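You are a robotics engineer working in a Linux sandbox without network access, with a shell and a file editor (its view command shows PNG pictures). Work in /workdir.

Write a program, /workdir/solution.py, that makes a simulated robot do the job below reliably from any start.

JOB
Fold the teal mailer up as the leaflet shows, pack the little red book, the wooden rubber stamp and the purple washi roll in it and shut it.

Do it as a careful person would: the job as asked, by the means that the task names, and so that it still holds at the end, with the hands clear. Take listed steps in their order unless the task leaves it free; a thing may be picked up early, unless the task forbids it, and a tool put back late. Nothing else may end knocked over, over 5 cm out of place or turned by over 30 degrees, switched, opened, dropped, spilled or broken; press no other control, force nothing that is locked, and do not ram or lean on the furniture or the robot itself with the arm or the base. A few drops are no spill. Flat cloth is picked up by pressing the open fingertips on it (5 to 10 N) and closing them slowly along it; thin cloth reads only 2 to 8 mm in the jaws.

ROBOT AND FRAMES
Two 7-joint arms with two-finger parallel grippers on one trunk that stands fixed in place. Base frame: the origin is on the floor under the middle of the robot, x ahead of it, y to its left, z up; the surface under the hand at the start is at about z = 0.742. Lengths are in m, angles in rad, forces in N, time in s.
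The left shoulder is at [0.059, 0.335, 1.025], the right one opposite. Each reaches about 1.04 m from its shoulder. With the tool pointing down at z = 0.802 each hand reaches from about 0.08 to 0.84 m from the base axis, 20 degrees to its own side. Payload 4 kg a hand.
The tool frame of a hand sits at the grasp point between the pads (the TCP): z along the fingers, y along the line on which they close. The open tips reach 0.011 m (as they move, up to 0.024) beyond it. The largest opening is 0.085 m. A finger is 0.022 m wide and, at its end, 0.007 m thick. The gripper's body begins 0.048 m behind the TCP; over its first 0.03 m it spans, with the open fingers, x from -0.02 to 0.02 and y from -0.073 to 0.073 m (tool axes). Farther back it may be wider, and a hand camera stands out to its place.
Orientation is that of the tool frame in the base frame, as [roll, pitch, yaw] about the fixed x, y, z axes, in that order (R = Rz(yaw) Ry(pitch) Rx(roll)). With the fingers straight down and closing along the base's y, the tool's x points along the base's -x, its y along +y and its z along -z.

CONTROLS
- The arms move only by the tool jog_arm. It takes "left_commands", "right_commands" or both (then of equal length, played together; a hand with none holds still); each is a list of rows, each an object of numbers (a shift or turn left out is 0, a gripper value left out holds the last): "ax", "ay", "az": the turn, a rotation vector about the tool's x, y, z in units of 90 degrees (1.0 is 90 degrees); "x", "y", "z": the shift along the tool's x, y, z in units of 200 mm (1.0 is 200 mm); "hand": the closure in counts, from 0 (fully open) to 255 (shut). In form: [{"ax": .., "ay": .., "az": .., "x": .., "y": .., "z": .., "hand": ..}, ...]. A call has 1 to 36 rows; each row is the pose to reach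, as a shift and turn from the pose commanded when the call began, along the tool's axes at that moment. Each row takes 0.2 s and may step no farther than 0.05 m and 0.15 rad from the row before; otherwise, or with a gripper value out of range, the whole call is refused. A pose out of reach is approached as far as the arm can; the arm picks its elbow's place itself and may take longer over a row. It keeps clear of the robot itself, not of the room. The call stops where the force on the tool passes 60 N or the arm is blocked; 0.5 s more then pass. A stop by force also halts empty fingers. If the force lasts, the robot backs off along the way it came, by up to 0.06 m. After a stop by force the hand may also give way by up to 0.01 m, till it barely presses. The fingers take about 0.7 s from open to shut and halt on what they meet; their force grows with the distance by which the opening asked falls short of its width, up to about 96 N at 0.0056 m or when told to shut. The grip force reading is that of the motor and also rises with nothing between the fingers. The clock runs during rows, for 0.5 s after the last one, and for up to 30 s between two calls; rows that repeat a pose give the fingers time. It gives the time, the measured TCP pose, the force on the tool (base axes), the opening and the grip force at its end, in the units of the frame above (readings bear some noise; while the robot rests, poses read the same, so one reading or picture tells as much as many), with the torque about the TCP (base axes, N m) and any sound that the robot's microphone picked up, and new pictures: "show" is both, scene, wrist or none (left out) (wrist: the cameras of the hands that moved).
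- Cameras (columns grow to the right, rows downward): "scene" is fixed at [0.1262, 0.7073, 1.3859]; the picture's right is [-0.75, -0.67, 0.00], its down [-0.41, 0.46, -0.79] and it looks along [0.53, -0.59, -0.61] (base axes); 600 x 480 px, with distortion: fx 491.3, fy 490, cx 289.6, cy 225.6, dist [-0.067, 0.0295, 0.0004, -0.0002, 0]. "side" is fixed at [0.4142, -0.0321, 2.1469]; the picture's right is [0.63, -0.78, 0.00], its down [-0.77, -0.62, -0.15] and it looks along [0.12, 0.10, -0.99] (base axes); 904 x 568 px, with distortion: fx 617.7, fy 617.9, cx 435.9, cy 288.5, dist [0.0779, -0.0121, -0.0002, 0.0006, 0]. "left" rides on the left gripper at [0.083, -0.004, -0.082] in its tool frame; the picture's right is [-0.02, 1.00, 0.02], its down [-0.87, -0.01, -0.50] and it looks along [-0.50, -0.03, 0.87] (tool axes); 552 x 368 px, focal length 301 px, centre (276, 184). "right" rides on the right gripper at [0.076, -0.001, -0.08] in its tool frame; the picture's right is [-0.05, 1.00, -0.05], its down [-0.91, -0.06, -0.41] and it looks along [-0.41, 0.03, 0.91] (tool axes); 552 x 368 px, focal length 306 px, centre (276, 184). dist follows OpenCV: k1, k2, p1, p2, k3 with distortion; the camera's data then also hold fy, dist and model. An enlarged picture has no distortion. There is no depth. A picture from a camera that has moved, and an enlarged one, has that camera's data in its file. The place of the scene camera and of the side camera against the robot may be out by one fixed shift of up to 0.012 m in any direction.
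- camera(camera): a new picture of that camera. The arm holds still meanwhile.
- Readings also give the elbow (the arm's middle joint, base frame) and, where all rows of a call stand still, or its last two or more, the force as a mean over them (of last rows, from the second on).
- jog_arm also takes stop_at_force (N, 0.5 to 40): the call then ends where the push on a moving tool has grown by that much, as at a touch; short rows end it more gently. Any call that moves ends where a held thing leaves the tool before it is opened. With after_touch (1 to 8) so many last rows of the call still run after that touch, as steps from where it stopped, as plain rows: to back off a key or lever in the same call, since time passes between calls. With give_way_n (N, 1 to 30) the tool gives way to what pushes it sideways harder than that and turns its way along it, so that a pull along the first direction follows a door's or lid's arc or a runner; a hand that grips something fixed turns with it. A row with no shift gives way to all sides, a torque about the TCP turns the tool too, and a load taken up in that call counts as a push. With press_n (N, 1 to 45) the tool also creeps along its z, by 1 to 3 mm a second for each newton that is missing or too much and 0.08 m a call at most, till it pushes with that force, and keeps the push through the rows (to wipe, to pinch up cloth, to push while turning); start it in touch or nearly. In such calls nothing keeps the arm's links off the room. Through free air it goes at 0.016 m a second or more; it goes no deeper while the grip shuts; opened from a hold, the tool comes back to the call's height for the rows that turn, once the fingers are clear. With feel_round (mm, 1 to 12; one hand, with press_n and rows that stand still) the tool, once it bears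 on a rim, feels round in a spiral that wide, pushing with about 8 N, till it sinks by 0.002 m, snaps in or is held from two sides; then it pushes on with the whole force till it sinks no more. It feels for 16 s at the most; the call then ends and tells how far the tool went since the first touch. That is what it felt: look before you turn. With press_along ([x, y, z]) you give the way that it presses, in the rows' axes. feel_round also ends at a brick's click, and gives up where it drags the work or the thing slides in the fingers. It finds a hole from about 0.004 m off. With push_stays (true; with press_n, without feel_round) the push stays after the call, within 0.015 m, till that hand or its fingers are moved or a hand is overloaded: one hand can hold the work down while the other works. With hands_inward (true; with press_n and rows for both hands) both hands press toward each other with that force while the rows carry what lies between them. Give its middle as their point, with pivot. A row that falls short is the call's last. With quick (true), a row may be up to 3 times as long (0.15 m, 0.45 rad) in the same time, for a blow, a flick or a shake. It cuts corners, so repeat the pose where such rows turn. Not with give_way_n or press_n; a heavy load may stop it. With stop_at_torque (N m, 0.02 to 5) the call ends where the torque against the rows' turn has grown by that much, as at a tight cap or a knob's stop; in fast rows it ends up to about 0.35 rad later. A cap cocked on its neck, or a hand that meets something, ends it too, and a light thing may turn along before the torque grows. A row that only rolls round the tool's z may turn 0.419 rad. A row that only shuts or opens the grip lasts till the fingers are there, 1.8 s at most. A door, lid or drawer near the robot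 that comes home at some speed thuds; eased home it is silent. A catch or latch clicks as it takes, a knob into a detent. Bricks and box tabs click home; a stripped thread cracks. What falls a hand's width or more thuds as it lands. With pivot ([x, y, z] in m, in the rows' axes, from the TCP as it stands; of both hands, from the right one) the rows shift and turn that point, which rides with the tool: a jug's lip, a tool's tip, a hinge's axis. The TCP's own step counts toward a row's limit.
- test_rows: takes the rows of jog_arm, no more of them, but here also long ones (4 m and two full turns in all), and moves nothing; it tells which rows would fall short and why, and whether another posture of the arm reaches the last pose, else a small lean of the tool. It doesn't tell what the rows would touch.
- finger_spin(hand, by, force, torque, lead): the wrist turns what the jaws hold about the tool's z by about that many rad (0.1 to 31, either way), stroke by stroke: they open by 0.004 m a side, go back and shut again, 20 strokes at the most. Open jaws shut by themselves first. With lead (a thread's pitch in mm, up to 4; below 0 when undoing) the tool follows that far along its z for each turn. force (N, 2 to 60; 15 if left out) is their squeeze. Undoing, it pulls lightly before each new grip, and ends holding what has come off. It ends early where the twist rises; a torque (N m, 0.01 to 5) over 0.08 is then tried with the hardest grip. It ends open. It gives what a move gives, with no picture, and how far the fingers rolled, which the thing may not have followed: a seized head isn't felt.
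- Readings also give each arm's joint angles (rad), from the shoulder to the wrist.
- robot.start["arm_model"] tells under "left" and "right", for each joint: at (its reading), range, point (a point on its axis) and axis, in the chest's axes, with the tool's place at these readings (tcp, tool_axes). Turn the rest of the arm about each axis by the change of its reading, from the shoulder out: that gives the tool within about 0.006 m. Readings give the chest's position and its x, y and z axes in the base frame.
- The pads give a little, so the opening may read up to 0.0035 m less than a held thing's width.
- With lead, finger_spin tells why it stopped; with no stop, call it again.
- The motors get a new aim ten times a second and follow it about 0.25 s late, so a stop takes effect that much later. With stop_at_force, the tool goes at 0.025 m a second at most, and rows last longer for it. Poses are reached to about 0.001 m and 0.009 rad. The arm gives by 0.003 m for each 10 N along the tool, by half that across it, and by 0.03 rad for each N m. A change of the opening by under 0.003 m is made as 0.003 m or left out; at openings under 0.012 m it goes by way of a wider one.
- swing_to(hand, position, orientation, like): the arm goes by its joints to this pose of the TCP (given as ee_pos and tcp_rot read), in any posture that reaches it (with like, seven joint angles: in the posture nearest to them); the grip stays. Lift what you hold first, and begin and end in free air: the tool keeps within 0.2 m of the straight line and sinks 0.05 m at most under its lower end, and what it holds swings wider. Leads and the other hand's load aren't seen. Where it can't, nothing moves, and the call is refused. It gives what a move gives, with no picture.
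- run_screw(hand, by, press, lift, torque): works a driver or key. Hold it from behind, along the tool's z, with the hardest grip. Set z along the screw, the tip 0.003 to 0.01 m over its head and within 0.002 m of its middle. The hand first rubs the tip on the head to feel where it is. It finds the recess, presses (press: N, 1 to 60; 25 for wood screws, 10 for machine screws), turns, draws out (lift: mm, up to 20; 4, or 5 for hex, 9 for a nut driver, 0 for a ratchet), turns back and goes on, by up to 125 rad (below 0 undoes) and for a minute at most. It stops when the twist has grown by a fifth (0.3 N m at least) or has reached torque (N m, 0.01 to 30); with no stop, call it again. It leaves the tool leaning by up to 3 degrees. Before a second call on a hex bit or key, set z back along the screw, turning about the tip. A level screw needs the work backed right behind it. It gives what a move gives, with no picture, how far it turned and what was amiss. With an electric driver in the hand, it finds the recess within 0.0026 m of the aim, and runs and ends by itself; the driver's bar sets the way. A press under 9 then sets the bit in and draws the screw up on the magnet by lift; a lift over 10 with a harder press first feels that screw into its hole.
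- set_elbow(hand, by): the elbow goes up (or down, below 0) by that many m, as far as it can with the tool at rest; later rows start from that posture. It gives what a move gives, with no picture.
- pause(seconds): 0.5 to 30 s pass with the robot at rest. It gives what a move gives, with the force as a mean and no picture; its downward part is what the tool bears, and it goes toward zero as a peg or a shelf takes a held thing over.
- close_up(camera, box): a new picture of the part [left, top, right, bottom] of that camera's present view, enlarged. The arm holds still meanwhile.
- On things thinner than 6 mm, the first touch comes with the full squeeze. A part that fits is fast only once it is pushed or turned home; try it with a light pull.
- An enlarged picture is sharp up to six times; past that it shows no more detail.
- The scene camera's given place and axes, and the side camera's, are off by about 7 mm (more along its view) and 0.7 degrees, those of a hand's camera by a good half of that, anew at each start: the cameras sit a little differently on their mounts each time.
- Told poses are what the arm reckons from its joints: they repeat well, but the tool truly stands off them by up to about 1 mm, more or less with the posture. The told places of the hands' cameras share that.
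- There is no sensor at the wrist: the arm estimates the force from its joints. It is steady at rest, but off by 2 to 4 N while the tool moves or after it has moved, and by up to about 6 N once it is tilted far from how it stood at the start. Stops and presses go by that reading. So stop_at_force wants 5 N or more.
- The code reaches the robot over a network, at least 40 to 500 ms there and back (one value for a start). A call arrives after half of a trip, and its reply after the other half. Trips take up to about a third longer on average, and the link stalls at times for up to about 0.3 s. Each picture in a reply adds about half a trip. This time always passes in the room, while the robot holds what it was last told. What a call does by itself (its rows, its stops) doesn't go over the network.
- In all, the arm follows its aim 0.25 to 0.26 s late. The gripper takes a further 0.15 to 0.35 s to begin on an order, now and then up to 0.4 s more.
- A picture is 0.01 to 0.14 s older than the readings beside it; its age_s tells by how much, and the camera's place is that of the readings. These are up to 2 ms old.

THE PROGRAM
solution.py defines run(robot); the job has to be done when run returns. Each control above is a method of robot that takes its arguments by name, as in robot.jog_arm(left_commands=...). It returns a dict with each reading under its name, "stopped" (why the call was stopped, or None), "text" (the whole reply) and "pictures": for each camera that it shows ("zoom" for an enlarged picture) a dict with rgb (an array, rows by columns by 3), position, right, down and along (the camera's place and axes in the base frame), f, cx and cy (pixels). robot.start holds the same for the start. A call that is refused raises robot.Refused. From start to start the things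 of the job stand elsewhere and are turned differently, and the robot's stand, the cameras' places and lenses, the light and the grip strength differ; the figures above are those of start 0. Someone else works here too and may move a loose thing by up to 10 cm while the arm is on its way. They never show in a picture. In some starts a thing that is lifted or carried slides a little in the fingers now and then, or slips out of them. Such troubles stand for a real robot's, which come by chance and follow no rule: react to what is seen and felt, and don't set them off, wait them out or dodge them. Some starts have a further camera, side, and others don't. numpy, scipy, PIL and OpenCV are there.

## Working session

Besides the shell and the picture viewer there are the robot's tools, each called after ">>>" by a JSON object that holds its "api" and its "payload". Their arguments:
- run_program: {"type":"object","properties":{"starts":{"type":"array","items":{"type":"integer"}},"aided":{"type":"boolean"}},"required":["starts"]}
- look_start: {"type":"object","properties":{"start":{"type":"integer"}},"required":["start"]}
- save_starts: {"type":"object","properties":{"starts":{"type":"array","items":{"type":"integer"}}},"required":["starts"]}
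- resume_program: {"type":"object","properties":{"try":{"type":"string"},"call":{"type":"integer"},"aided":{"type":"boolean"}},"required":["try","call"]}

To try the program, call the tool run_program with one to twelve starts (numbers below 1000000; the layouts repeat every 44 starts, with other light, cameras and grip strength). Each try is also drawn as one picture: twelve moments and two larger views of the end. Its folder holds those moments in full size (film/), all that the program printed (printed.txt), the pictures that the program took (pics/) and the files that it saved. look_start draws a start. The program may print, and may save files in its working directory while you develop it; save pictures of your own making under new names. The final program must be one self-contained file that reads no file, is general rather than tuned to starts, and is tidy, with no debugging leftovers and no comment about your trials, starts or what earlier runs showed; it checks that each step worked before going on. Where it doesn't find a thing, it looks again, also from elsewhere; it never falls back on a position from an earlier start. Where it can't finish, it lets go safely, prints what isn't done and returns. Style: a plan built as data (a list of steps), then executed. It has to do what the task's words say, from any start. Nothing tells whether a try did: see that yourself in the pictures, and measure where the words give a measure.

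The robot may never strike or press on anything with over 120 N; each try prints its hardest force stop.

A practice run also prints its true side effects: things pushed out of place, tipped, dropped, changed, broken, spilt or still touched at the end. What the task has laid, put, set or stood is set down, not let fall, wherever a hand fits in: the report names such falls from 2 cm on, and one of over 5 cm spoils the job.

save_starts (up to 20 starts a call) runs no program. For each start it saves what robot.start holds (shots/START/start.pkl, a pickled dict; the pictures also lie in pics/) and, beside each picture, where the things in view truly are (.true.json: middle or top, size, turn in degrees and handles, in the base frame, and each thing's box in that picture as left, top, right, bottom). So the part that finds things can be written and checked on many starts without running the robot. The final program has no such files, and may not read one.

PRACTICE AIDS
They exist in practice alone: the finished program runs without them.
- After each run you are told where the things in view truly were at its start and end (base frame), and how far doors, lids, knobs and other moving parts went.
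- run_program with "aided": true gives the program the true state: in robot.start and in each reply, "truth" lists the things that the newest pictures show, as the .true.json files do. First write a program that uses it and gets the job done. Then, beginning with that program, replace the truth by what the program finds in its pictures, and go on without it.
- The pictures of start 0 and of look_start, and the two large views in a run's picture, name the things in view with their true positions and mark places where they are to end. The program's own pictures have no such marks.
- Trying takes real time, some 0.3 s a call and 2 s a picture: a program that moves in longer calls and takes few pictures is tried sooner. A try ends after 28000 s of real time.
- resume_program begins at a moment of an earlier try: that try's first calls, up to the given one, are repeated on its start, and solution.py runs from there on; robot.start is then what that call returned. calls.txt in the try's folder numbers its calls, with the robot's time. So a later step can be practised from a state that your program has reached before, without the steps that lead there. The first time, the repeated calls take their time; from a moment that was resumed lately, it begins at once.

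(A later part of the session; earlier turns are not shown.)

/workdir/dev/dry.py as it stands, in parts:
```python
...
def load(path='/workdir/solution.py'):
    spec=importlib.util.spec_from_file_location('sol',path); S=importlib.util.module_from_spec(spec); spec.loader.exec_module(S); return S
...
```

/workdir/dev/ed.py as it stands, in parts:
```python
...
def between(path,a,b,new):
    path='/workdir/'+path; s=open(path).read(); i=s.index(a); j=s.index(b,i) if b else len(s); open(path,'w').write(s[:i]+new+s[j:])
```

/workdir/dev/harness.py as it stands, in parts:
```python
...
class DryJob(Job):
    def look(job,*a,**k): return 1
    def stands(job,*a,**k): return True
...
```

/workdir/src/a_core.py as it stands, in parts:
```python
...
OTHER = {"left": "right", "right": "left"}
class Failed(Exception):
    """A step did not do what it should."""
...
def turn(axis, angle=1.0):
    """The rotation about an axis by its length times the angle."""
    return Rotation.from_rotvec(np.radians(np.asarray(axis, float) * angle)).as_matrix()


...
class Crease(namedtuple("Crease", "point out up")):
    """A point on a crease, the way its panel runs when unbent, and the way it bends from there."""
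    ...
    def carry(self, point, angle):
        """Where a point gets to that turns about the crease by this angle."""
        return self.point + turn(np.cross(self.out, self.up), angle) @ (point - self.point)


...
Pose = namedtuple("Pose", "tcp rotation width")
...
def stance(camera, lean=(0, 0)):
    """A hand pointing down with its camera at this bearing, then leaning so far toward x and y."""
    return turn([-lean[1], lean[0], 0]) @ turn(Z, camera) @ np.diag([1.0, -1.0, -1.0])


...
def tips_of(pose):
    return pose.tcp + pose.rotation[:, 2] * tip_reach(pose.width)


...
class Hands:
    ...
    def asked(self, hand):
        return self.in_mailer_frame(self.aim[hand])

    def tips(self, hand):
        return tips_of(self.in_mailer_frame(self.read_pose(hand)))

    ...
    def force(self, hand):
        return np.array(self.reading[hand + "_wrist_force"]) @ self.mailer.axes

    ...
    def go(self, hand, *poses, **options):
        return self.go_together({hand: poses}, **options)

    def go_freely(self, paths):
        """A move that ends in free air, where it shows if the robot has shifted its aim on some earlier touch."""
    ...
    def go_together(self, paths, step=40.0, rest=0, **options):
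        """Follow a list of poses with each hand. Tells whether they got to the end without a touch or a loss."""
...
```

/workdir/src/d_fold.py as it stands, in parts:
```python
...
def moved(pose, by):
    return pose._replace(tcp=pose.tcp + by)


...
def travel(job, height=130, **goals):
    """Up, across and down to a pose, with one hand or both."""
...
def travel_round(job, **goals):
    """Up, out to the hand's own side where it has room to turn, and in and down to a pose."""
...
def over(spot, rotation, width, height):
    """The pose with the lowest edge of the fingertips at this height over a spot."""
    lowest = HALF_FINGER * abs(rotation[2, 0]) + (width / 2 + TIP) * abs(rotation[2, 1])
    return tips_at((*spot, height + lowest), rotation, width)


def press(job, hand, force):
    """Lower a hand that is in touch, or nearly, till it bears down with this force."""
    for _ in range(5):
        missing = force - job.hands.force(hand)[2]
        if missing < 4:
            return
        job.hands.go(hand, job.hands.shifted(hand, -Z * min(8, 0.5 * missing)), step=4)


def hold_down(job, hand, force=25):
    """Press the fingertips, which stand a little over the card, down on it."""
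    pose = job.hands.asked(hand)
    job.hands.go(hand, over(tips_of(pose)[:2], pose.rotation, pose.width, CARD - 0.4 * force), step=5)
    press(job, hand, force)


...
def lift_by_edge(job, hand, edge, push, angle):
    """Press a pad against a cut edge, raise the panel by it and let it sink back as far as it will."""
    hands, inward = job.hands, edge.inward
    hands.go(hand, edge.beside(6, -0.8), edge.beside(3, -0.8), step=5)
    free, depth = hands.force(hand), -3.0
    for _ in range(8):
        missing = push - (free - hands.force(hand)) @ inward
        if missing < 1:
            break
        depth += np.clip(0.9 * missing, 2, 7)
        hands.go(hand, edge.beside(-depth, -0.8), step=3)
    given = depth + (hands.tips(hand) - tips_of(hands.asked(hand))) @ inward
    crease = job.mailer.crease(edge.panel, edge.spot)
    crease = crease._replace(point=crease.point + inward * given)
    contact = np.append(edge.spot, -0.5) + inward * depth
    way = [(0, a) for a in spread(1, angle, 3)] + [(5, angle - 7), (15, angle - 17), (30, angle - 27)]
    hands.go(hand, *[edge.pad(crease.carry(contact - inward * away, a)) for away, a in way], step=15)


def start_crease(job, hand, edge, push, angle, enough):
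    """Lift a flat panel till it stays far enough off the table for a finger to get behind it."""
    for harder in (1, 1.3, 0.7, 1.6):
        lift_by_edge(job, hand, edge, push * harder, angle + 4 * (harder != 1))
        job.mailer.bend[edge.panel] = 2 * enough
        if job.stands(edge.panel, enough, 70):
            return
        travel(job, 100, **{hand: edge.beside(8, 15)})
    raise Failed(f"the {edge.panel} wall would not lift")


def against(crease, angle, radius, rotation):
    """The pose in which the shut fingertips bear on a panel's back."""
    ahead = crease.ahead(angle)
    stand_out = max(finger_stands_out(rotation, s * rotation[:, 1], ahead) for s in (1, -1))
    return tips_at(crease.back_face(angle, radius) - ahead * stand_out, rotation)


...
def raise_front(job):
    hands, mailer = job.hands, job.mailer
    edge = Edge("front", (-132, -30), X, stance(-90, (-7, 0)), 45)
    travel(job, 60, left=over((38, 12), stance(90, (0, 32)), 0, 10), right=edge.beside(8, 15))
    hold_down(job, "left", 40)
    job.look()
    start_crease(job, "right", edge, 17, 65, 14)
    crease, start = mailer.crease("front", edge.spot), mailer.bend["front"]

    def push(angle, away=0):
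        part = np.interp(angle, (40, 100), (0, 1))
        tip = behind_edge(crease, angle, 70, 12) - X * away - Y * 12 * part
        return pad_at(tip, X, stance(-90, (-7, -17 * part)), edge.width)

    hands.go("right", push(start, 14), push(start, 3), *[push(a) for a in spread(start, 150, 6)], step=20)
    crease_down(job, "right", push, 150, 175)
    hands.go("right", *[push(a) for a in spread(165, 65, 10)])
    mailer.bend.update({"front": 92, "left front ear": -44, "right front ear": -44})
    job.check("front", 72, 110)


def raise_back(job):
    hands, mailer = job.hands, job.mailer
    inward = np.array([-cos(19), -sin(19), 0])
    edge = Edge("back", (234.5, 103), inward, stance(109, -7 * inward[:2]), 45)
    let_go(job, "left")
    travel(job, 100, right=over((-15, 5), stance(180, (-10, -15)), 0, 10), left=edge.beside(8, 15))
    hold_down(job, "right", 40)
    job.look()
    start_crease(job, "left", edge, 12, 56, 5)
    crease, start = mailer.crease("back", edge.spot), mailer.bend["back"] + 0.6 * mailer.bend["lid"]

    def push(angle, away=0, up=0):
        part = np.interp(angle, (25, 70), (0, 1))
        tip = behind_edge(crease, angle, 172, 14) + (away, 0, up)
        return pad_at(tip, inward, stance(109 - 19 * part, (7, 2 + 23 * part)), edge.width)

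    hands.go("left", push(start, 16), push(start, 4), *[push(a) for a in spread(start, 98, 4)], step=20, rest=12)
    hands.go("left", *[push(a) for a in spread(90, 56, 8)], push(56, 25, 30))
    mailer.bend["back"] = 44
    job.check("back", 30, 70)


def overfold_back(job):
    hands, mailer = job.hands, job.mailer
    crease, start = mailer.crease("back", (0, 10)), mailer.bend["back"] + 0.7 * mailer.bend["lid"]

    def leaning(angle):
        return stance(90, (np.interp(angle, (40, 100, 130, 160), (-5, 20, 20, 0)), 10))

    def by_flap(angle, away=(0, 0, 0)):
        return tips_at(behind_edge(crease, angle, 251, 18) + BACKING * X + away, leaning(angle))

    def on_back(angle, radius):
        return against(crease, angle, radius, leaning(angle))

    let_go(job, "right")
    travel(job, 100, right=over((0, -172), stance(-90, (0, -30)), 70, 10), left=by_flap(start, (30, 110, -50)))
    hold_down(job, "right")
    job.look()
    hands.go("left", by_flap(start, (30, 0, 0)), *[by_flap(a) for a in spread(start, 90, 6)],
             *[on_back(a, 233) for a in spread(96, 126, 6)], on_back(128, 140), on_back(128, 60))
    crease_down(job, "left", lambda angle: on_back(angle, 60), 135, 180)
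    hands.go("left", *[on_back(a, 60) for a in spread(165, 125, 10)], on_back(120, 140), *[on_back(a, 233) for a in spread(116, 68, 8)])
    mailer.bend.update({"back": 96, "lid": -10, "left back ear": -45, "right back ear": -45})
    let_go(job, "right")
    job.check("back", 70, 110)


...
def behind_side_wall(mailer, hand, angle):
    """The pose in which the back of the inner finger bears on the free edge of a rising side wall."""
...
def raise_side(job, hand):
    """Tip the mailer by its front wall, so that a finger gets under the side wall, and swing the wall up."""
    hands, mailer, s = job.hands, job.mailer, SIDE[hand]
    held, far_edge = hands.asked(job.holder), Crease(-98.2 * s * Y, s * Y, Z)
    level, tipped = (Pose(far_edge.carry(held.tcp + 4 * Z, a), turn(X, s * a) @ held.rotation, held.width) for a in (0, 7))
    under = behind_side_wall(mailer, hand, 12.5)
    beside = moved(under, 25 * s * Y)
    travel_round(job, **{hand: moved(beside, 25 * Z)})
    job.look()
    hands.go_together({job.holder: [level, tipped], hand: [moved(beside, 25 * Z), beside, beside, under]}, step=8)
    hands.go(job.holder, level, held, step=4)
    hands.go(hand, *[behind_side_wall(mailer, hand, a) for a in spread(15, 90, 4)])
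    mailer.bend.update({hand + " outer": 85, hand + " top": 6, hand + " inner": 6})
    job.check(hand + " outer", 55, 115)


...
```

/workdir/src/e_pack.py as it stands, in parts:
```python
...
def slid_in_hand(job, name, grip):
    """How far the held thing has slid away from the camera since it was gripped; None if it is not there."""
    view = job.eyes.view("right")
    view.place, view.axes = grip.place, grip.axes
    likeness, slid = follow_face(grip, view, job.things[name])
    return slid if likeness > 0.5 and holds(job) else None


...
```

```bash
cd /workdir && dev/s 37 23 23 30 | grep "==\|LOOK\|set_down\|carry_in\|SEAT" | cut -c1-140 | head -40; dev/s 37 17 23 23 | tail -14 | cut -c1-140; dev/s 37 5 22 22 | tail -14 | cut -c1-140
```

```text
== 23 pack the washi roll
304 572s carry_in R(-29.6 -264.3 49.1) e(0.4 0.7 0.6) F(-4 2 1) w45.1 g21
305 575s carry_in R(-15.3 -28.8 106.7) e(-0.2 0.2 -0.8) F(-3 1 0) w45.1 g21
308 LOOK(0 -1 0) 0.90 stamp(-21 -25 12 -89) roll(-18 -28 113 -17)
   SEAT 0.86 scale 0.996 -0.1 (-2.1 0.7 6.8)
310 579s carry_in R(28.8 -28.3 32.3) e(-0.3 0.7 -0.2) F(-2 2 0) w45.1 g22
311 581s set_down R(28.9 -28.0 9.9) e(-0.1 1.0 0.4) F(-2 1 -1) w45.1 g21
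312 583s set_down R(28.7 -27.8 10.8) e(-0.2 1.0 0.4) F(-2 1 -2) w50.4
313 585s carry_in R(28.5 -28.5 85.0) e(-0.3 0.3 -0.4) F(-3 2 -2) w50.4
== 24 take hold of the lid
320 LOOK(2 1 0) 0.96 ERR(-1.3 1.5 -0.1) roll(23 -28 11 -17)
324 LOOK(1 0 0) 0.95 ERR(-1.4 1.1 -0.3)
== 25 fold the right wing in
329 LOOK(1 0 0) 0.93 ERR(-1.6 1.1 -0.2)
335 LOOK(3 0 0) 0.95 rw=93
== 26 change hands
339 LOOK(0 0 0) 0.93 ERR(-1.3 0.6 -0.7)
345 LOOK(1 0 0) 0.96 ERR(-2.0 0.5 0.1)
== 27 fold the left wing in
349 LOOK(1 2 0) 0.91 ERR(-1.0 2.7 0.0)
355 LOOK(0 -1 0) 0.98 lw=92 roll(34 -4 11 -34)
== 28 fold the tuck flap in
359 LOOK(0 1 0) 0.84 ERR(-1.0 1.5 0.5)
365 LOOK(5 1 0) 0.94 ERR(-1.7 0.3 -0.1) back=92 lid=15[18] flap=89[85] stamp(-24 -25 12 -90)
== 29 tuck the flap in
372 LOOK(3 0 0) 0.90 flap=80
376 LOOK(1 0 0) 0.94 lid=19
381 LOOK(3 0 -0) 0.87 lid=55 flap=107
385 LOOK(0 0 0) 0.94 lid=67
== 30 press the lid home
391 LOOK(-4 0 -1) 0.94 ERR(-1.2 1.5 -0.2) lid=88 flap=94[90]
397 LOOK(0 -1 0) 0.93 flap=84[90]
302 595s take R(-88.3 -306.7 10.4) e(-1.3 -0.1 0.4) F(-1 1 1) w43.6 g3
303 597s take R(-88.3 -306.7 10.5) e(-1.3 -0.1 0.5) F(-1 0 1) w43.6 g36
305 599s take R(-88.0 -306.3 42.3) e(-1.0 0.3 0.3) F(-1 0 0) w43.6 g36
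306 601s carry_in R(-30.6 -264.6 48.4) e(-0.4 0.3 0.1) F(0 -0 -1) w43.6 g36
307 605s carry_in R(-14.7 -28.9 108.1) e(0.4 -0.0 0.8) F(-2 0 0) w43.6 g36
310 LOOK(1 1 0) 0.90 stamp(-22 -27 12 90) roll(-17 -29 112 14)
   SEAT 0.90 scale 1.000 -0.1 (-1.1 1.1 4.1)
312 610s carry_in R(28.4 -28.8 32.5) e(-0.6 0.1 0.2) F(-1 0 0) w43.6 g36
313 612s set_down R(28.6 -28.7 10.5) e(-0.4 0.2 1.2) F(-2 0 2) w43.6 g36
314 615s set_down R(28.6 -28.4 10.3) e(-0.2 0.4 0.2) F(-3 0 1) w48.8
315 616s carry_in R(28.4 -28.5 85.0) e(-0.4 0.3 -0.1) F(-1 0 -1) w48.8
316 618s box_is_fuller R(-15.3 0.5 104.9) e(-0.3 0.5 -0.2) F(0 0 -1) w85.1
318 621s box_is_fuller R(-29.6 -263.7 110.3) e(0.4 1.3 0.2) F(-2 0 -0) w85.1
   COVERED 8259 True
259 463s take R(-78.9 -337.6 7.5) e(-0.7 -0.4 -0.6) F(-1 0 2) w47.9 g20
261 464s take R(-78.4 -337.7 40.0) e(-0.2 -0.5 -0.1) F(0 -1 1) w47.9 g21
262 466s carry_in R(-30.3 -264.7 45.8) e(-0.4 0.2 -0.3) F(-1 2 -1) w47.9 g20
263 469s carry_in R(-21.5 -26.9 105.0) e(-0.6 0.1 -0.1) F(-2 -1 1) w47.9 g20
266 LOOK(0 -1 0) 0.93 book(4 43 11 0) stamp(-21 -25 109 90)
   SEAT 0.78 scale 0.935 -4.0 (0.3 0.6 2.7)
268 471s carry_in R(-17.1 -27.2 30.6) e(-0.1 -0.3 0.5) F(-2 0 1) w47.9 g20
269 474s set_down R(-17.2 -27.1 11.4) e(-0.3 -0.2 4.3) F(-2 1 3) w47.9 g20 J(0.8 1.2 -0.5 0.7 0.6 1.4 2.0)
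   ! stopped in row 8 (right hand): the force on the tool changed by as much as was asked
270 476s set_down R(-17.2 -27.0 12.3) e(0.0 0.0 0.0) F(-2 1 2) w53.3
271 477s carry_in R(-17.5 -27.2 87.4) e(-0.3 -0.2 0.1) F(-2 0 1) w53.3
272 479s box_is_fuller R(-15.1 0.3 105.2) e(-0.0 0.3 0.0) F(0 -1 1) w85.3
274 481s box_is_fuller R(-30.3 -264.9 111.0) e(-0.3 0.1 0.8) F(-2 -1 -1) w85.3
   COVERED 6476 True
```

```bash
cd /workdir && cat > /tmp/e.py <<'EOF'
import sys; sys.path.insert(0,'dev'); from ed import *
sub('src/e_pack.py','likeness > 0.5','likeness > 0.45')
sub('src/d_fold.py','''    free, depth = hands.force(hand), -3.0
    for _ in range(8):
        missing = push - (free - hands.force(hand)) @ inward
        if missing < 1:
            break
        depth += np.clip(0.9 * missing, 2, 7)
        hands.go(hand, edge.beside(-depth, -0.8), step=3)
    given = depth + (hands.tips(hand) - tips_of(hands.asked(hand))) @ inward
''','''    free, depth, given = hands.force(hand), -3.0, 0.0
    for _ in range(8):
        missing = push - (free - hands.force(hand)) @ inward
        if missing < 1 or given > 25:
            break
        if given > 10:
            press(job, OTHER[hand], 46)
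        depth += np.clip(0.9 * missing, 2, 7)
        hands.go(hand, edge.beside(-depth, -0.8), step=3)
        given = depth + (hands.tips(hand) - tips_of(hands.asked(hand))) @ inward
''',
'''    travel(job, 60, left=over((38, 12), stance(90, (0, 32)), 0, 10), right=edge.beside(8, 15))
    hold_down(job, "left", 40)
    job.look()
    start_crease(job, "right", edge, 17, 65, 14)
''','''    start_crease(job, "right", edge, over((38, 12), stance(90, (0, 32)), 0, 10), 17, 65, 14)
''','''    travel(job, 100, right=over((-15, 5), stance(180, (-10, -15)), 0, 10), left=edge.beside(8, 15))
    hold_down(job, "right", 40)
    job.look()
    start_crease(job, "left", edge, 12, 56, 5)
''','''    start_crease(job, "left", edge, over((-15, 5), stance(180, (-10, -15)), 0, 10), 12, 56, 5)
''','''    press(job, hand, force)


def let_go''','''    press(job, hand, force)
    job.look()


def let_go''','''    hold_down(job, "right")
    job.look()
''','''    hold_down(job, "right", 25)
''','def hold_down(job, hand, force=25)','def hold_down(job, hand, force)')
between('src/d_fold.py','def start_crease','def against','''def start_crease(job, hand, edge, on_floor, push, angle, enough):
    """While the other hand holds the floor down, lift a flat panel till it stays far enough up for a finger to get behind it."""
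    hands, other = job.hands, OTHER[hand]
    travel(job, 100, **{hand: edge.beside(8, 15), other: on_floor})
    hold_down(job, other, 40)
    for harder in (1, 1.3, 0.7, 1.6, 1):
        lift_by_edge(job, hand, edge, push * harder, angle + 4 * (harder != 1))
        job.mailer.bend[edge.panel] = 2 * enough
        lifted = job.stands(edge.panel, enough, 70)
        if np.hypot(*(hands.tips(other) - tips_of(on_floor))[:2]) > 15:
            let_go(job, other)
            hands.go_freely({other: [on_floor]})
            hold_down(job, other, 40)
        if lifted:
            return
        travel(job, 100, **{hand: edge.beside(8, 15)})
    raise Failed(f"the {edge.panel} wall would not lift")


''')
between('src/d_fold.py','    level, tipped = (Pose','    hands.go(hand, *[behind_side_wall','''
    def tipped(angle):
        return Pose(far_edge.carry(held.tcp + 4 * Z, angle), turn(X, s * angle) @ held.rotation, held.width)

    under = behind_side_wall(mailer, hand, 12.5)
    beside = moved(under, 25 * s * Y)
    travel_round(job, **{hand: moved(beside, 25 * Z)})
    for angle in (7, 10, 13):
        job.look()
        hands.go_together({job.holder: [tipped(0), tipped(angle)], hand: [moved(beside, 25 * Z), beside, beside, under]}, step=8)
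        caught = s * (hands.tips(hand) - tips_of(under))[1] > 3
        if caught:
            hands.go(hand, beside, step=8)
        hands.go(job.holder, tipped(0), held, step=4)
        if not caught:
            break
    else:
        raise Failed(f"the finger does not get under the {hand} wall")
''')
EOF
python3 /tmp/e.py; sed -n '/^def raise_side/,/^def roll_side/p' src/d_fold.py;  for d in runs/03[67]_*; do grep -h "raise_side L.* R(" $d/log.txt | sed 's/.* L(\([^)]*\)) e(\([^)]*\)).* R(\([^)]*\)) e(\([^)]*\)).*/\2 \4/' | awk '{printf "%s ", NR==1?$5:$2}'; done; echo; SIDE=1 dev/b2 37:19 5 7
```

```text
def raise_side(job, hand):
    """Tip the mailer by its front wall, so that a finger gets under the side wall, and swing the wall up."""
    hands, mailer, s = job.hands, job.mailer, SIDE[hand]
    held, far_edge = hands.asked(job.holder), Crease(-98.2 * s * Y, s * Y, Z)

    def tipped(angle):
        return Pose(far_edge.carry(held.tcp + 4 * Z, angle), turn(X, s * angle) @ held.rotation, held.width)

    under = behind_side_wall(mailer, hand, 12.5)
    beside = moved(under, 25 * s * Y)
    travel_round(job, **{hand: moved(beside, 25 * Z)})
    for angle in (7, 10, 13):
        job.look()
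        hands.go_together({job.holder: [tipped(0), tipped(angle)], hand: [moved(beside, 25 * Z), beside, beside, under]}, step=8)
        caught = s * (hands.tips(hand) - tips_of(under))[1] > 3
        if caught:
            hands.go(hand, beside, step=8)
        hands.go(job.holder, tipped(0), held, step=4)
        if not caught:
            break
    else:
        raise Failed(f"the finger does not get under the {hand} wall")
    hands.go(hand, *[behind_side_wall(mailer, hand, a) for a in spread(15, 90, 4)])
    mailer.bend.update({hand + " outer": 85, hand + " top": 6, hand + " inner": 6})
    job.check(hand + " outer", 55, 115)


def roll_side(job, hand):
-0.0 0.4 -0.1 -0.7 -0.3 -0.3 -0.0 0.2 -0.2 0.0 0.2 0.5 -0.4 -0.3 0.3 0.1 0.3 0.4 -0.5 -0.5 0.0 0.1 0.3 -0.0 0.1 -0.1 0.6 -0.4 -0.2 -0.5 0.5 -0.3 -0.1 -0.2 -6.3 -0.9 
resume 037_start19 call 16
```

```bash
cd /workdir && cat > /tmp/e.py <<'EOF'
import sys; sys.path.insert(0,'dev'); from ed import *
sub('src/d_fold.py','''    held, far_edge = hands.asked(job.holder), Crease(-98.2 * s * Y, s * Y, Z)

    def tipped(angle):
        return Pose(far_edge.carry(held.tcp + 4 * Z, angle), turn(X, s * angle) @ held.rotation, held.width)

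    under = behind_side_wall(mailer, hand, 12.5)
''','''    far_edge, under = Crease(-98.2 * s * Y, s * Y, Z), behind_side_wall(mailer, hand, 12.5)
''','''        job.look()
        hands.go_together({job.holder: [tipped(0), tipped(angle)],''','''        job.look()
        held = hands.asked(job.holder)
        level, tipped = (Pose(far_edge.carry(held.tcp + 4 * Z, a), turn(X, s * a) @ held.rotation, held.width) for a in (0, angle))
        hands.go_together({job.holder: [level, tipped],''','hands.go(job.holder, tipped(0), held, step=4)','hands.go(job.holder, level, held, step=4)')
EOF
python3 /tmp/e.py; SIDE=1 dev/b2 37:19 5; python3 dev/dry.py 470 240 20 0 30 | tail -1
```

```text
resume 037_start19 call 16
time 602.1000000000003
```

>>> {"api": "resume_program", "payload": {"try": "037_start19", "call": 16, "aided": true}}

```text
start 19: the program ran to its end; ended at 46 s after 14 calls; force stops 1, the hardest at 60 N; side effects: mailer is still touched; picture: runs/038_start19/film.png
truly, at the start (base frame, m): teal mailer middle [0.447, 0.197, 0.748], turned -101.0 degrees; little red book middle [0.518, -0.193, 0.761], turned 11.0 degrees; teal mailer inside top [0.451, 0.196, 0.749], turned -101.0 degrees; wooden rubber stamp middle [0.434, -0.196, 0.761], turned -85.0 degrees; purple washi roll middle [0.362, -0.186, 0.76], turned -4.0 degrees; teal mailer back wall middle [0.541, 0.179, 0.748], turned to -0.0 degrees (shut 90.0, open 0.0); teal mailer left back ear middle [0.562, 0.299, 0.748], turned to 0.0 degrees (shut 90.0, open 0.0); teal mailer left outer wall middle [0.472, 0.33, 0.748], turned to -0.0 degrees (shut 90.0, open 0.0); order board middle [0.432, -0.212, 0.754], turned -93.0 degrees; teal mailer lid middle [0.633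, 0.162, 0.748], turned to -0.0 degrees (shut 90.0, open 0.0); teal mailer front wall middle [0.353, 0.215, 0.748], turned to 0.0 degrees (shut 90.0, open 0.0); teal mailer left wall top middle [0.479, 0.369, 0.748], turned to 0.0 degrees (shut 90.0, open 0.0); teal mailer right back ear middle [0.517, 0.06, 0.748], turned to 0.0 degrees (shut 90.0, open 0.0); teal mailer left lid wing middle [0.654, 0.274, 0.748], turned to 0.0 degrees (shut 90.0, open 0.0); teal mailer left front ear middle [0.377, 0.334, 0.748], turned to -0.0 degrees (shut 90.0, open 0.0); teal mailer right outer wall middle [0.422, 0.065, 0.748], turned to -0.0 degrees (shut 90.0, open 0.0)
truly, at the end (base frame, m): teal mailer middle [0.443, 0.21, 0.748], turned -68.0 degrees; little red book middle [0.518, -0.193, 0.761], turned 11.0 degrees; teal mailer inside top [0.446, 0.212, 0.749], turned -68.0 degrees; wooden rubber stamp middle [0.434, -0.196, 0.761], turned -85.0 degrees; purple washi roll middle [0.362, -0.186, 0.76], turned -4.0 degrees; teal mailer front wall middle [0.354, 0.175, 0.748], turned to 0.0 degrees (shut 90.0, open 0.0); teal mailer back wall middle [0.532, 0.246, 0.748], turned to 0.0 degrees (shut 90.0, open 0.0); teal mailer right front ear middle [0.4, 0.063, 0.748], turned to 0.0 degrees (shut 90.0, open 0.0); teal mailer left outer wall middle [0.393, 0.336, 0.748], turned to 0.0 degrees (shut 90.0, open 0.0); teal mailer left back ear middle [0.485, 0.358, 0.748], turned to 0.1 degrees (shut 90.0, open 0.0); teal mailer left front ear middle [0.31, 0.289, 0.748], turned to 0.0 degrees (shut 90.0, open 0.0); teal mailer left wall top middle [0.378, 0.373, 0.748], turned to 0.0 degrees (shut 90.0, open 0.0); teal mailer right outer wall middle [0.492, 0.085, 0.748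], turned to 0.0 degrees (shut 90.0, open 0.0); teal mailer right back ear middle [0.575, 0.132, 0.748], turned to 0.0 degrees (shut 90.0, open 0.0); teal mailer lid middle [0.619, 0.28, 0.748], turned to -0.0 degrees (shut 90.0, open 0.0); teal mailer left lid wing middle [0.577, 0.386, 0.748], turned to 0.0 degrees (shut 90.0, open 0.0)
truly, parts that move: teal mailer back wall turns from 90 (shut) to 0 (open) degrees: -0 at the start, -0 to -0 on the way, 0 at the end; teal mailer left back ear turns from 90 (shut) to 0 (open) degrees: 0 at the start, 0 to 0.1 on the way, 0.1 at the end; teal mailer left outer wall turns from 90 (shut) to 0 (open) degrees: -0 at the start, -0 to -0 on the way, 0 at the end; teal mailer lid turns from 90 (shut) to 0 (open) degrees: -0 at the start, -0 to -0 on the way, -0 at the end; teal mailer front wall turns from 90 (shut) to 0 (open) degrees: 0 at the start, 0 to 0 on the way, 0 at the end; teal mailer left wall top turns from 90 (shut) to 0 (open) degrees: 0 at the start, 0 to 0 on the way, 0 at the end; teal mailer right back ear turns from 90 (shut) to 0 (open) degrees: 0 at the start, 0 to 0 on the way, 0 at the end; teal mailer left lid wing turns from 90 (shut) to 0 (open) degrees: 0 at the start, 0 to 0 on the way, 0 at the end
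EXC 5 a move fell short: stopped in row 4 (left hand): the force on the tool passed its limit at 60 N (the readings are from after the stop); the commanded pose is now the measured one
```

```bash
cd /workdir && dev/s 38 19 5 5
```

```text
# 038_start19
== 5 raise the front wall
17 32s go_freely L(37.8 11.9 15.5) e(-0.2 -0.1 -0.3) F(-1 0 -1) w0.0 R(-117.8 -29.9 17.4) e(-0.1 0.1 -0.3) F(-1 0 -1) w45.1
18 34s hold_down L(38.1 11.3 8.1) e(0.0 -0.5 15.2) F(-5 5 35) w0.0
19 35s press L(38.2 11.4 8.1) e(0.0 -0.4 17.5) F(-6 6 42) w0.0
22 LOOK(0 0 0) 0.99 zerr-0.7
23 38s lift_by_edge lF(-6 6 42) R(-114.0 -29.8 3.6) e(-1.3 0.2 1.6) F(-1 2 3) w45.6
24 39s lift_by_edge lF(-6 6 42) R(-109.0 -29.4 3.5) e(-3.1 0.7 1.5) F(-6 1 5) w46.1 g3
25 40s lift_by_edge lF(-4 5 40) R(-106.0 -29.9 3.4) e(-6.9 0.2 1.3) F(-10 0 5) w46.4 g6
26 41s lift_by_edge lF(0 5 38) R(-100.4 -30.1 3.1) e(-8.2 -0.0 1.0) F(-13 -2 6) w46.4 g8
27 42s lift_by_edge lF(3 5 37) R(-95.6 -29.3 3.1) e(-7.8 0.8 1.0) F(-13 -3 5) w46.4 g8
28 44s press L(45.6 12.3 8.0) e(7.1 0.5 22.0) F(2 5 46) w0.0 rF(-13 -3 5)
29 45s lift_by_edge lF(2 6 46) R(-95.2 -29.2 3.0) e(-11.4 0.9 0.8) F(-18 -4 7) w47.2 g10
30 46s lift_by_edge R(-92.7 -31.3 3.1) e(2.9 -1.1 -55.4) F(1 -1 1) w45.1 J(1.3 0.9 0.4 1.5 -0.4 0.7 -2.0)
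   ! stops so far: 1, the hardest at 60 N
   ! stopped in row 4 (left hand): the force on the tool passed its limit at 60 N (the readings are from after the stop)
)
<run_path>.Failed: a move fell short: stopped in row 4 (left hand): the force on the tool passed its limit at 60 N (the readings are from after the stop); the commanded p
```

```bash
cd /workdir && cat > /tmp/e.py <<'EOF'
import sys; sys.path.insert(0,'dev'); from ed import *
sub('src/d_fold.py','''        if given > 10:
            press(job, OTHER[hand], 46)
''','''        press(job, OTHER[hand], 40)
''','''        lift_by_edge(job, hand, edge, push * harder, angle + 4 * (harder != 1))
''','''        with suppress(Failed):
            lift_by_edge(job, hand, edge, push * harder, angle + 4 * (harder != 1))
''','tips_of(on_floor))[:2]) > 15:','tips_of(on_floor))[:2]) > 15 or hands.force(other)[2] < 20:',
'-Z * min(8, 0.5 * missing)','-Z * min(8, 0.45 * missing)','''    for _ in range(5):
        missing = force''','''    for _ in range(6):
        missing = force''')
EOF
python3 /tmp/e.py; SIDE=1 dev/b2 37:19 5
```

```text
resume 037_start19 call 16
```

>>> {"api": "resume_program", "payload": {"try": "037_start19", "call": 16, "aided": true}}

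```text
start 19: the program ran to its end; ended at 154 s after 77 calls; force stops 0; side effects: mailer is still touched; picture: runs/039_start19/film.png
truly, at the start (base frame, m): teal mailer middle [0.447, 0.197, 0.748], turned -101.0 degrees; little red book middle [0.518, -0.193, 0.761], turned 11.0 degrees; teal mailer inside top [0.451, 0.196, 0.749], turned -101.0 degrees; wooden rubber stamp middle [0.434, -0.196, 0.761], turned -85.0 degrees; purple washi roll middle [0.362, -0.186, 0.76], turned -4.0 degrees; teal mailer back wall middle [0.541, 0.179, 0.748], turned to -0.0 degrees (shut 90.0, open 0.0); teal mailer left back ear middle [0.562, 0.299, 0.748], turned to 0.0 degrees (shut 90.0, open 0.0); teal mailer left outer wall middle [0.472, 0.33, 0.748], turned to -0.0 degrees (shut 90.0, open 0.0); order board middle [0.432, -0.212, 0.754], turned -93.0 degrees; teal mailer lid middle [0.633, 0.162, 0.748], turned to -0.0 degrees (shut 90.0, open 0.0); teal mailer front wall middle [0.353, 0.215, 0.748], turned to 0.0 degrees (shut 90.0, open 0.0); teal mailer left wall top middle [0.479, 0.369, 0.748], turned to 0.0 degrees (shut 90.0, open 0.0); teal mailer right back ear middle [0.517, 0.06, 0.748], turned to 0.0 degrees (shut 90.0, open 0.0); teal mailer left lid wing middle [0.654, 0.274, 0.748], turned to 0.0 degrees (shut 90.0, open 0.0); teal mailer left front ear middle [0.377, 0.334, 0.748], turned to -0.0 degrees (shut 90.0, open 0.0); teal mailer right outer wall middle [0.422, 0.065, 0.748], turned to -0.0 degrees (shut 90.0, open 0.0)
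truly, at the end (base frame, m): teal mailer middle [0.477, 0.227, 0.748], turned -58.0 degrees; little red book middle [0.518, -0.193, 0.761], turned 11.0 degrees; teal mailer inside top [0.48, 0.229, 0.749], turned -58.0 degrees; wooden rubber stamp middle [0.434, -0.196, 0.761], turned -85.0 degrees; purple washi roll middle [0.362, -0.186, 0.76], turned -4.0 degrees; teal mailer front wall middle [0.428, 0.196, 0.784], turned to 92.0 degrees (shut 90.0, open 0.0); teal mailer back wall middle [0.558, 0.277, 0.748], turned to 0.0 degrees (shut 90.0, open 0.0); teal mailer left lid wing middle [0.578, 0.423, 0.748], turned to 0.0 degrees (shut 90.0, open 0.0); teal mailer right front ear middle [0.472, 0.09, 0.784], turned to -43.9 degrees (shut 90.0, open 0.0); teal mailer left front ear middle [0.352, 0.284, 0.784], turned to -43.9 degrees (shut 90.0, open 0.0); teal mailer right outer wall middle [0.548, 0.112, 0.748], turned to 0.0 degrees (shut 90.0, open 0.0); teal mailer left outer wall middle [0.406, 0.342, 0.748], turned to 0.0 degrees (shut 90.0, open 0.0); teal mailer lid middle [0.638, 0.326, 0.748], turned to -0.0 degrees (shut 90.0, open 0.0); teal mailer left back ear middle [0.493, 0.38, 0.748], turned to 0.1 degrees (shut 90.0, open 0.0); teal mailer right back ear middle [0.621, 0.173, 0.748], turned to 0.1 degrees (shut 90.0, open 0.0); teal mailer tuck flap middle [0.715, 0.373, 0.748], turned to 0.0 degrees (shut 90.0, open 0.0)
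truly, parts that move: teal mailer back wall turns from 90 (shut) to 0 (open) degrees: -0 at the start, -0 to -0 on the way, 0 at the end; teal mailer left back ear turns from 90 (shut) to 0 (open) degrees: 0 at the start, 0 to 0.2 on the way, 0.1 at the end; teal mailer left outer wall turns from 90 (shut) to 0 (open) degrees: -0 at the start, -0 to -0 on the way, 0 at the end; teal mailer lid turns from 90 (shut) to 0 (open) degrees: -0 at the start, -0 to -0 on the way, -0 at the end; teal mailer front wall turns from 90 (shut) to 0 (open) degrees: 0 at the start, 0 to 161.3 on the way, 92 at the end; teal mailer left wall top turns from 90 (shut) to 0 (open) degrees: 0 at the start, 0 to 0 on the way, 0 at the end; teal mailer right back ear turns from 90 (shut) to 0 (open) degrees: 0 at the start, 0 to 0.1 on the way, 0.1 at the end; teal mailer left lid wing turns from 90 (shut) to 0 (open) degrees: 0 at the start, 0 to 0 on the way, 0 at the end
EXC 6 a move fell short: out of reach
```

```bash
cd /workdir && dev/s 39 19 5 6 | grep -v crease_down | cut -c1-135 | awk '/lift_by_edge/{a=b;b=$0;next} {if(b!=""){print a; print b; b=""}; print}'
```

```text
# 039_start19
== 5 raise the front wall
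17 32s go_freely L(38.0 11.8 15.8) e(0.0 -0.2 -0.0) F(-1 0 -1) w0.0 R(-117.6 -29.9 17.4) e(0.0 0.2 -0.3) F(-1 0 -1) w45.1
18 34s hold_down L(37.8 11.5 8.2) e(-0.2 -0.3 15.3) F(-5 5 35) w0.0
19 35s press L(37.9 11.6 8.2) e(-0.2 -0.2 17.5) F(-6 6 40) w0.0
22 LOOK(0 0 0) 0.99 zerr-0.7
31 46s lift_by_edge lF(4 5 37) R(-85.8 -29.6 3.0) e(-13.2 0.5 0.8) F(-17 -3 7) w47.2 g11 T(-0.2 0.9 0.1)
32 53s lift_by_edge lF(4 4 37) R(-84.5 -29.8 57.5) e(-0.4 0.2 0.0) F(0 0 -1) w45.1
   LOST
35 LOOK(26 -1 3) 0.99
36 56s let_go L(11.6 12.4 23.3) e(-0.7 0.1 0.1) F(0 -0 0) w0.0
37 57s go_freely L(38.5 12.0 15.5) e(0.5 -0.0 -0.3) F(0 -1 0) w0.0
38 58s hold_down L(38.3 11.9 8.3) e(0.2 0.1 15.4) F(-5 4 34) w0.0
39 59s press L(38.3 11.9 8.4) e(0.2 0.1 18.1) F(-6 5 41) w0.0
42 LOOK(-4 0 0) 1.00
43 62s go_freely lF(-6 5 41) R(-118.0 -29.9 17.8) e(-0.4 0.2 0.1) F(0 1 0) w45.1
47 68s lift_by_edge lF(2 4 36) R(-100.2 -29.2 3.2) e(-8.0 0.8 1.1) F(-14 -2 5) w46.4 g7
48 69s lift_by_edge lF(4 4 36) R(-95.2 -29.5 3.0) e(-9.9 0.6 0.9) F(-17 -2 6) w46.7 g9
49 70s press L(49.6 12.4 8.3) e(7.4 0.5 20.1) F(3 5 40) w0.0 rF(-16 -2 6)
51 72s lift_by_edge lF(5 4 39) R(-83.2 -28.9 3.0) e(-9.7 1.1 0.9) F(-16 -1 6) w46.7 g9
52 80s lift_by_edge lF(5 3 39) R(-80.5 -29.8 63.7) e(-0.2 0.2 -1.0) F(0 0 -2) w45.1
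   LOST
55 LOOK(24 -1 2) 0.99
56 83s go_freely lF(5 3 39) R(-117.7 -29.9 17.0) e(0.0 0.1 -0.7) F(0 0 -1) w45.1
59 87s lift_by_edge lF(6 3 38) R(-108.2 -29.2 3.0) e(-8.2 0.8 0.9) F(-13 -1 8) w46.7 g8
60 94s lift_by_edge lF(6 3 39) R(-106.6 -29.7 64.9) e(0.0 0.2 -0.9) F(-1 1 0) w45.1
63 LOOK(0 0 0) 0.99 front=28
64 101s raise_front lF(14 2 41) R(9.8 -40.9 49.2) e(-2.7 1.5 14.5) F(-12 -4 20) w46.7 g8
71 119s raise_front lF(7 5 39) R(-67.7 -35.1 54.5) e(-0.2 -0.0 -0.6) F(1 0 -0) w45.1
74 LOOK(2 1 6) 0.85 front=103[150] lfe=-44[-50] rfe=-44[-50]
== 6 raise the back wall
75 122s let_go L(17.2 10.1 23.0) e(0.3 0.1 -0.1) F(-1 -1 -1) w0.0
76 131s go_freely L(182.1 81.3 98.5) e(0.2 -0.2 -0.2) F(0 1 0) w35.2 R(-26.1 -1.3 98.6) e(-0.3 0.0 -0.7) F(0 -2 -1) w9.6
77 134s go_freely L(213.4 95.0 99.1) e(-7.6 -3.0 81.5) F(0 0 0) w44.0 J(-0.6 1.6 -2.1 1.2 1.6 2.0 3.1) R(-16.3 3.9 99.4) e(-1.3 -1.0 85
   ! left hand out of reach, approached as far as the arm can: row 7 (row 7: joint 6, 7 at its end (1 is at the shoulder); short by 0.0
78 139s hold_down R(-14.1 5.2 4.5) e(2.0 1.1 14.0) F(-2 -3 19) w0.0
79 140s press R(-13.7 5.4 4.4) e(2.5 1.2 21.9) F(-6 -5 31) w0.0
80 142s press R(-12.6 6.1 4.4) e(3.5 1.9 26.0) F(-8 -6 37) w0.0
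83 LOOK(6 1 1) 0.92 front=103[92] lfe=-45 rfe=-44

84 144s lift_by_edge L(208.0 90.2 95.3) e(-8.2 -6.3 93.5) F(1 0 -1) w44.0 J(-0.6 1.6 -2.1 1.2 1.7 2.1 3.1) rF(-8 -6 37)
   ! left hand out of reach, approached as far as the arm can: row 2 (row 2: joint 6, 7 at its end (1 is at the shoulder); short by 0.0

85 146s lift_by_edge L(207.4 90.2 85.3) e(-2.4 -4.0 83.6) F(1 0 -1) w44.0 J(-0.6 1.6 -2.1 1.2 1.6 2.0 3.1) rF(-8 -6 37)
   ! left hand out of reach, approached as far as the arm can: row 4 (row 4: joint 6, 7 at its end (1 is at the shoulder); short by 0.0

86 148s lift_by_edge L(205.2 89.8 79.2) e(1.9 -2.1 77.5) F(1 0 0) w44.0 J(-0.6 1.6 -2.1 1.3 1.7 2.0 3.1) rF(-8 -6 36)
   ! left hand out of reach, approached as far as the arm can: row 3 (row 3: joint 6, 7 at its end (1 is at the shoulder); short by 0.0

87 149s lift_by_edge L(202.8 91.4 69.9) e(6.1 1.8 68.2) F(1 0 0) w44.0 J(-0.6 1.7 -2.1 1.3 1.7 2.0 3.1) rF(-7 -5 36)
   ! left hand out of reach, approached as far as the arm can: row 4 (row 4: joint 6, 7 at its end (1 is at the shoulder); short by 0.0

88 151s lift_by_edge L(199.6 90.5 62.1) e(9.5 3.0 60.4) F(1 0 -0) w44.0 J(-0.6 1.7 -2.1 1.3 1.7 2.1 3.1) rF(-7 -5 36)
   ! left hand out of reach, approached as far as the arm can: row 4 (row 4: joint 6, 7 at its end (1 is at the shoulder); short by 0.0

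89 152s lift_by_edge L(197.9 91.5 57.2) e(4.1 -5.7 -43.9) F(1 0 -0) w44.0 J(-0.7 1.6 -1.9 1.3 1.6 1.9 3.1) rF(-7 -5 36)
   ! left hand out of reach, approached as far as the arm can: row 1 (row 1: joint 7 at its end (1 is at the shoulder); short by 0.01 m
92 LOOK(0 0 0) 0.91
93 154s go_freely L(197.9 91.7 99.7) e(-23.3 -6.5 82.2) F(-1 0 0) w44.0 J(-0.7 1.5 -2.0 1.3 1.6 2.0 3.1) rF(-7 -5 36)
   ! left hand out of reach, approached as far as the arm can: row 3 (row 3: joint 7 at its end (1 is at the shoulder); short by 0.025 
hs)
    ~~~~~~~~~~~~~~~~^^^^^^^
  File "solution.py", line 289, in go_together
    raise Failed("a move fell short: " + (stopped or "out of reach"))
<run_path>.Failed: a move fell short: out of reach
```

```bash
cd /workdir && grep -h -B1 "out of reach" runs/039_start19/log.txt | head -2 | cut -c1-330; grep -l "out of reach" runs/03*/log.txt; python3 - <<'EOF'
import pickle,glob,numpy as np
np.set_printoptions(precision=2,suppress=True,linewidth=200)
for h in ('left','right'):
  J={}
  for f in glob.glob('runs/037_*/state_*.pkl'):
    J.setdefault(int(f[-6:-4]),[]).append(pickle.load(open(f,'rb'))['reading'][h+'_joint angles'])
  print(h,[(k,round(np.abs(np.array(v))[:,6].max(),2)) for k,v in sorted(J.items()) if np.abs(np.array(v))[:,6].max()>2.75], 'j6',[(k,round(np.abs(np.array(v))[:,5].max(),2)) for k,v in sorted(J.items()) if np.abs(np.array(v))[:,5].max()>1.85])
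s=pickle.load(open('shots/0/start.pkl','rb')); print([j['range'] for j in s['arm_model']['left']['joints']])
EOF
sed -n 1,30p dev/dry.py | cut -c1-220
```

```text
77 134s go_freely L(213.4 95.0 99.1) e(-7.6 -3.0 81.5) F(0 0 -0) w44.0 J(-0.6 1.6 -2.1 1.2 1.6 2.0 3.1) R(-16.3 3.9 99.4) e(-1.3 -1.0 85.7) F(-1 -1 -2) w0.0 J(0.5 1.0 -0.9 1.2 0.7 1.0 2.3)
   ! left hand out of reach, approached as far as the arm can: row 7 (row 7: joint 6, 7 at its end (1 is at the shoulder); short by 0.003 m and 0.052 rad)
runs/030_start0/log.txt
runs/031_start5/log.txt
runs/039_start19/log.txt
left [(0, np.float64(2.82)), (1, np.float64(2.75)), (2, np.float64(2.75)), (3, np.float64(2.75))] j6 [(27, np.float64(1.99))]
right [] j6 []
"""offline reach / clearance check: python3 dev/dry.py [x y yaw] ; uses solution.py's make_job/PLAN"""
import sys, pickle, numpy as np, importlib.util
from scipy.spatial.transform import Rotation as Rot
np.set_printoptions(precision=2,suppress=True,linewidth=170)
def load(path='/workdir/solution.py'):
    spec=importlib.util.spec_from_file_location('sol',path); S=importlib.util.module_from_spec(spec); spec.loader.exec_module(S); return S
S=load()
def rod(a,t):
    K=np.array([[0,-a[2],a[1]],[a[2],0,-a[0]],[-a[1],a[0],0]]); return np.eye(3)+np.sin(t)*K+(1-np.cos(t))*K@K
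class Arm:
    def __init__(s,m,chest):
        s.at=np.array(m['at']); s.lim=np.array(m['range']); s.P=(np.array(m['point'])+chest)*1000; s.A=np.array(m['axis']); s.A/=np.linalg.norm(s.A,axis=1)[:,None]
        s.t=(np.array(m['tcp'])+chest)*1000; s.R=np.array(m['tool_axes']).T; s.q=s.at.copy()
    def fk(s,q):
        R=np.eye(3); t=np.zeros(3); P=[];A=[]
        for i in range(7):
            P.append(R@s.P[i]+t); A.append(R@s.A[i]); Q=rod(s.A[i],q[i]-s.at[i]); t=t+R@(s.P[i]-Q@s.P[i]); R=R@Q
        return R@s.t+t,R@s.R,np.array(P),np.array(A)
    def ik(s,p,R,sd):
        q=s.q
        for it in range(14):
            t,Q,P,A=s.fk(q); e=np.r_[(p-t)/300,Rot.from_matrix(R@Q.T).as_rotvec()]
            J=np.r_[np.cross(A,t-P).T/300,A.T]
            Ji=J.T@np.linalg.inv(J@J.T+2e-3*np.eye(6))
            g=np.zeros(7)
            if it<8:
                g[:3]=np.cross(A[:3],P[3]-P[:3])@np.array([0,0.3*sd,1])/400*0.05
                g+=0.3*(np.clip(s.lim[:,0]+0.2-q,0,9)-np.clip(q-s.lim[:,1]+0.2,0,9))*[1,1,1,0,1,1,1]
            d=Ji@e+(np.eye(7)-Ji@J)@g; q=np.clip(q+d*min(1,0.15/max(abs(d).max(),1e-9)),s.lim[:,0],s.lim[:,1]); q[3]=max(q[3],0.2)
        s.q=q; t,Q,s.pts,A=s.fk(q)Traceback (most recent call last):
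  File "<stdin>", line 8, in <module>
KeyError: 'joints'
```

```bash
cd /workdir && grep -h -B1 "out of reach" runs/03[01]*/log.txt | head -6 | cut -c1-250; grep -h -o "approached as far as the arm can: [^(]*" -r runs --include=log.txt --include=printed.txt | sed 's/[0-9]\+/N/g' | sort | uniq -c; python3 -c "
import pickle;s=pickle.load(open('shots/0/start.pkl','rb')); print(s['arm_model']['left']['range'])"; sed -n 30,135p dev/dry.py | grep -n "print" | cut -c1-260
```

```text
351 591s tuck_flap_in L(-11.8 154.9 242.0) e(-49.5 180.1 7.3) F(-1 -0 -1) w25.2 J(-0.1 1.1 0.3 0.1 -0.5 2.0 -1.7)
   ! left hand out of reach, approached as far as the arm can: row 7 (row 7: joint 6 at its end (1 is at the shoulder); short by 0.027 m and 0.087 rad)
--
  File "solution.py", line 266, in go_together
    raise Failed("a move fell short: " + (stopped or "out of reach"))
<run_path>.Failed: a move fell short: out of reach
     34 approached as far as the arm can: row N 
[[-3.05433, 3.05433], [-2.19911, 2.19911], [-3.05433, 3.05433], [0.03491, 2.53073], [-3.05433, 3.05433], [-2.04204, 2.04204], [-3.05433, 3.05433]]
83:        if len(msg)>20: print(msg)
96:            print(i,st.what); st.action(job,*st.arguments)
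97:    print('time',f.t)
```

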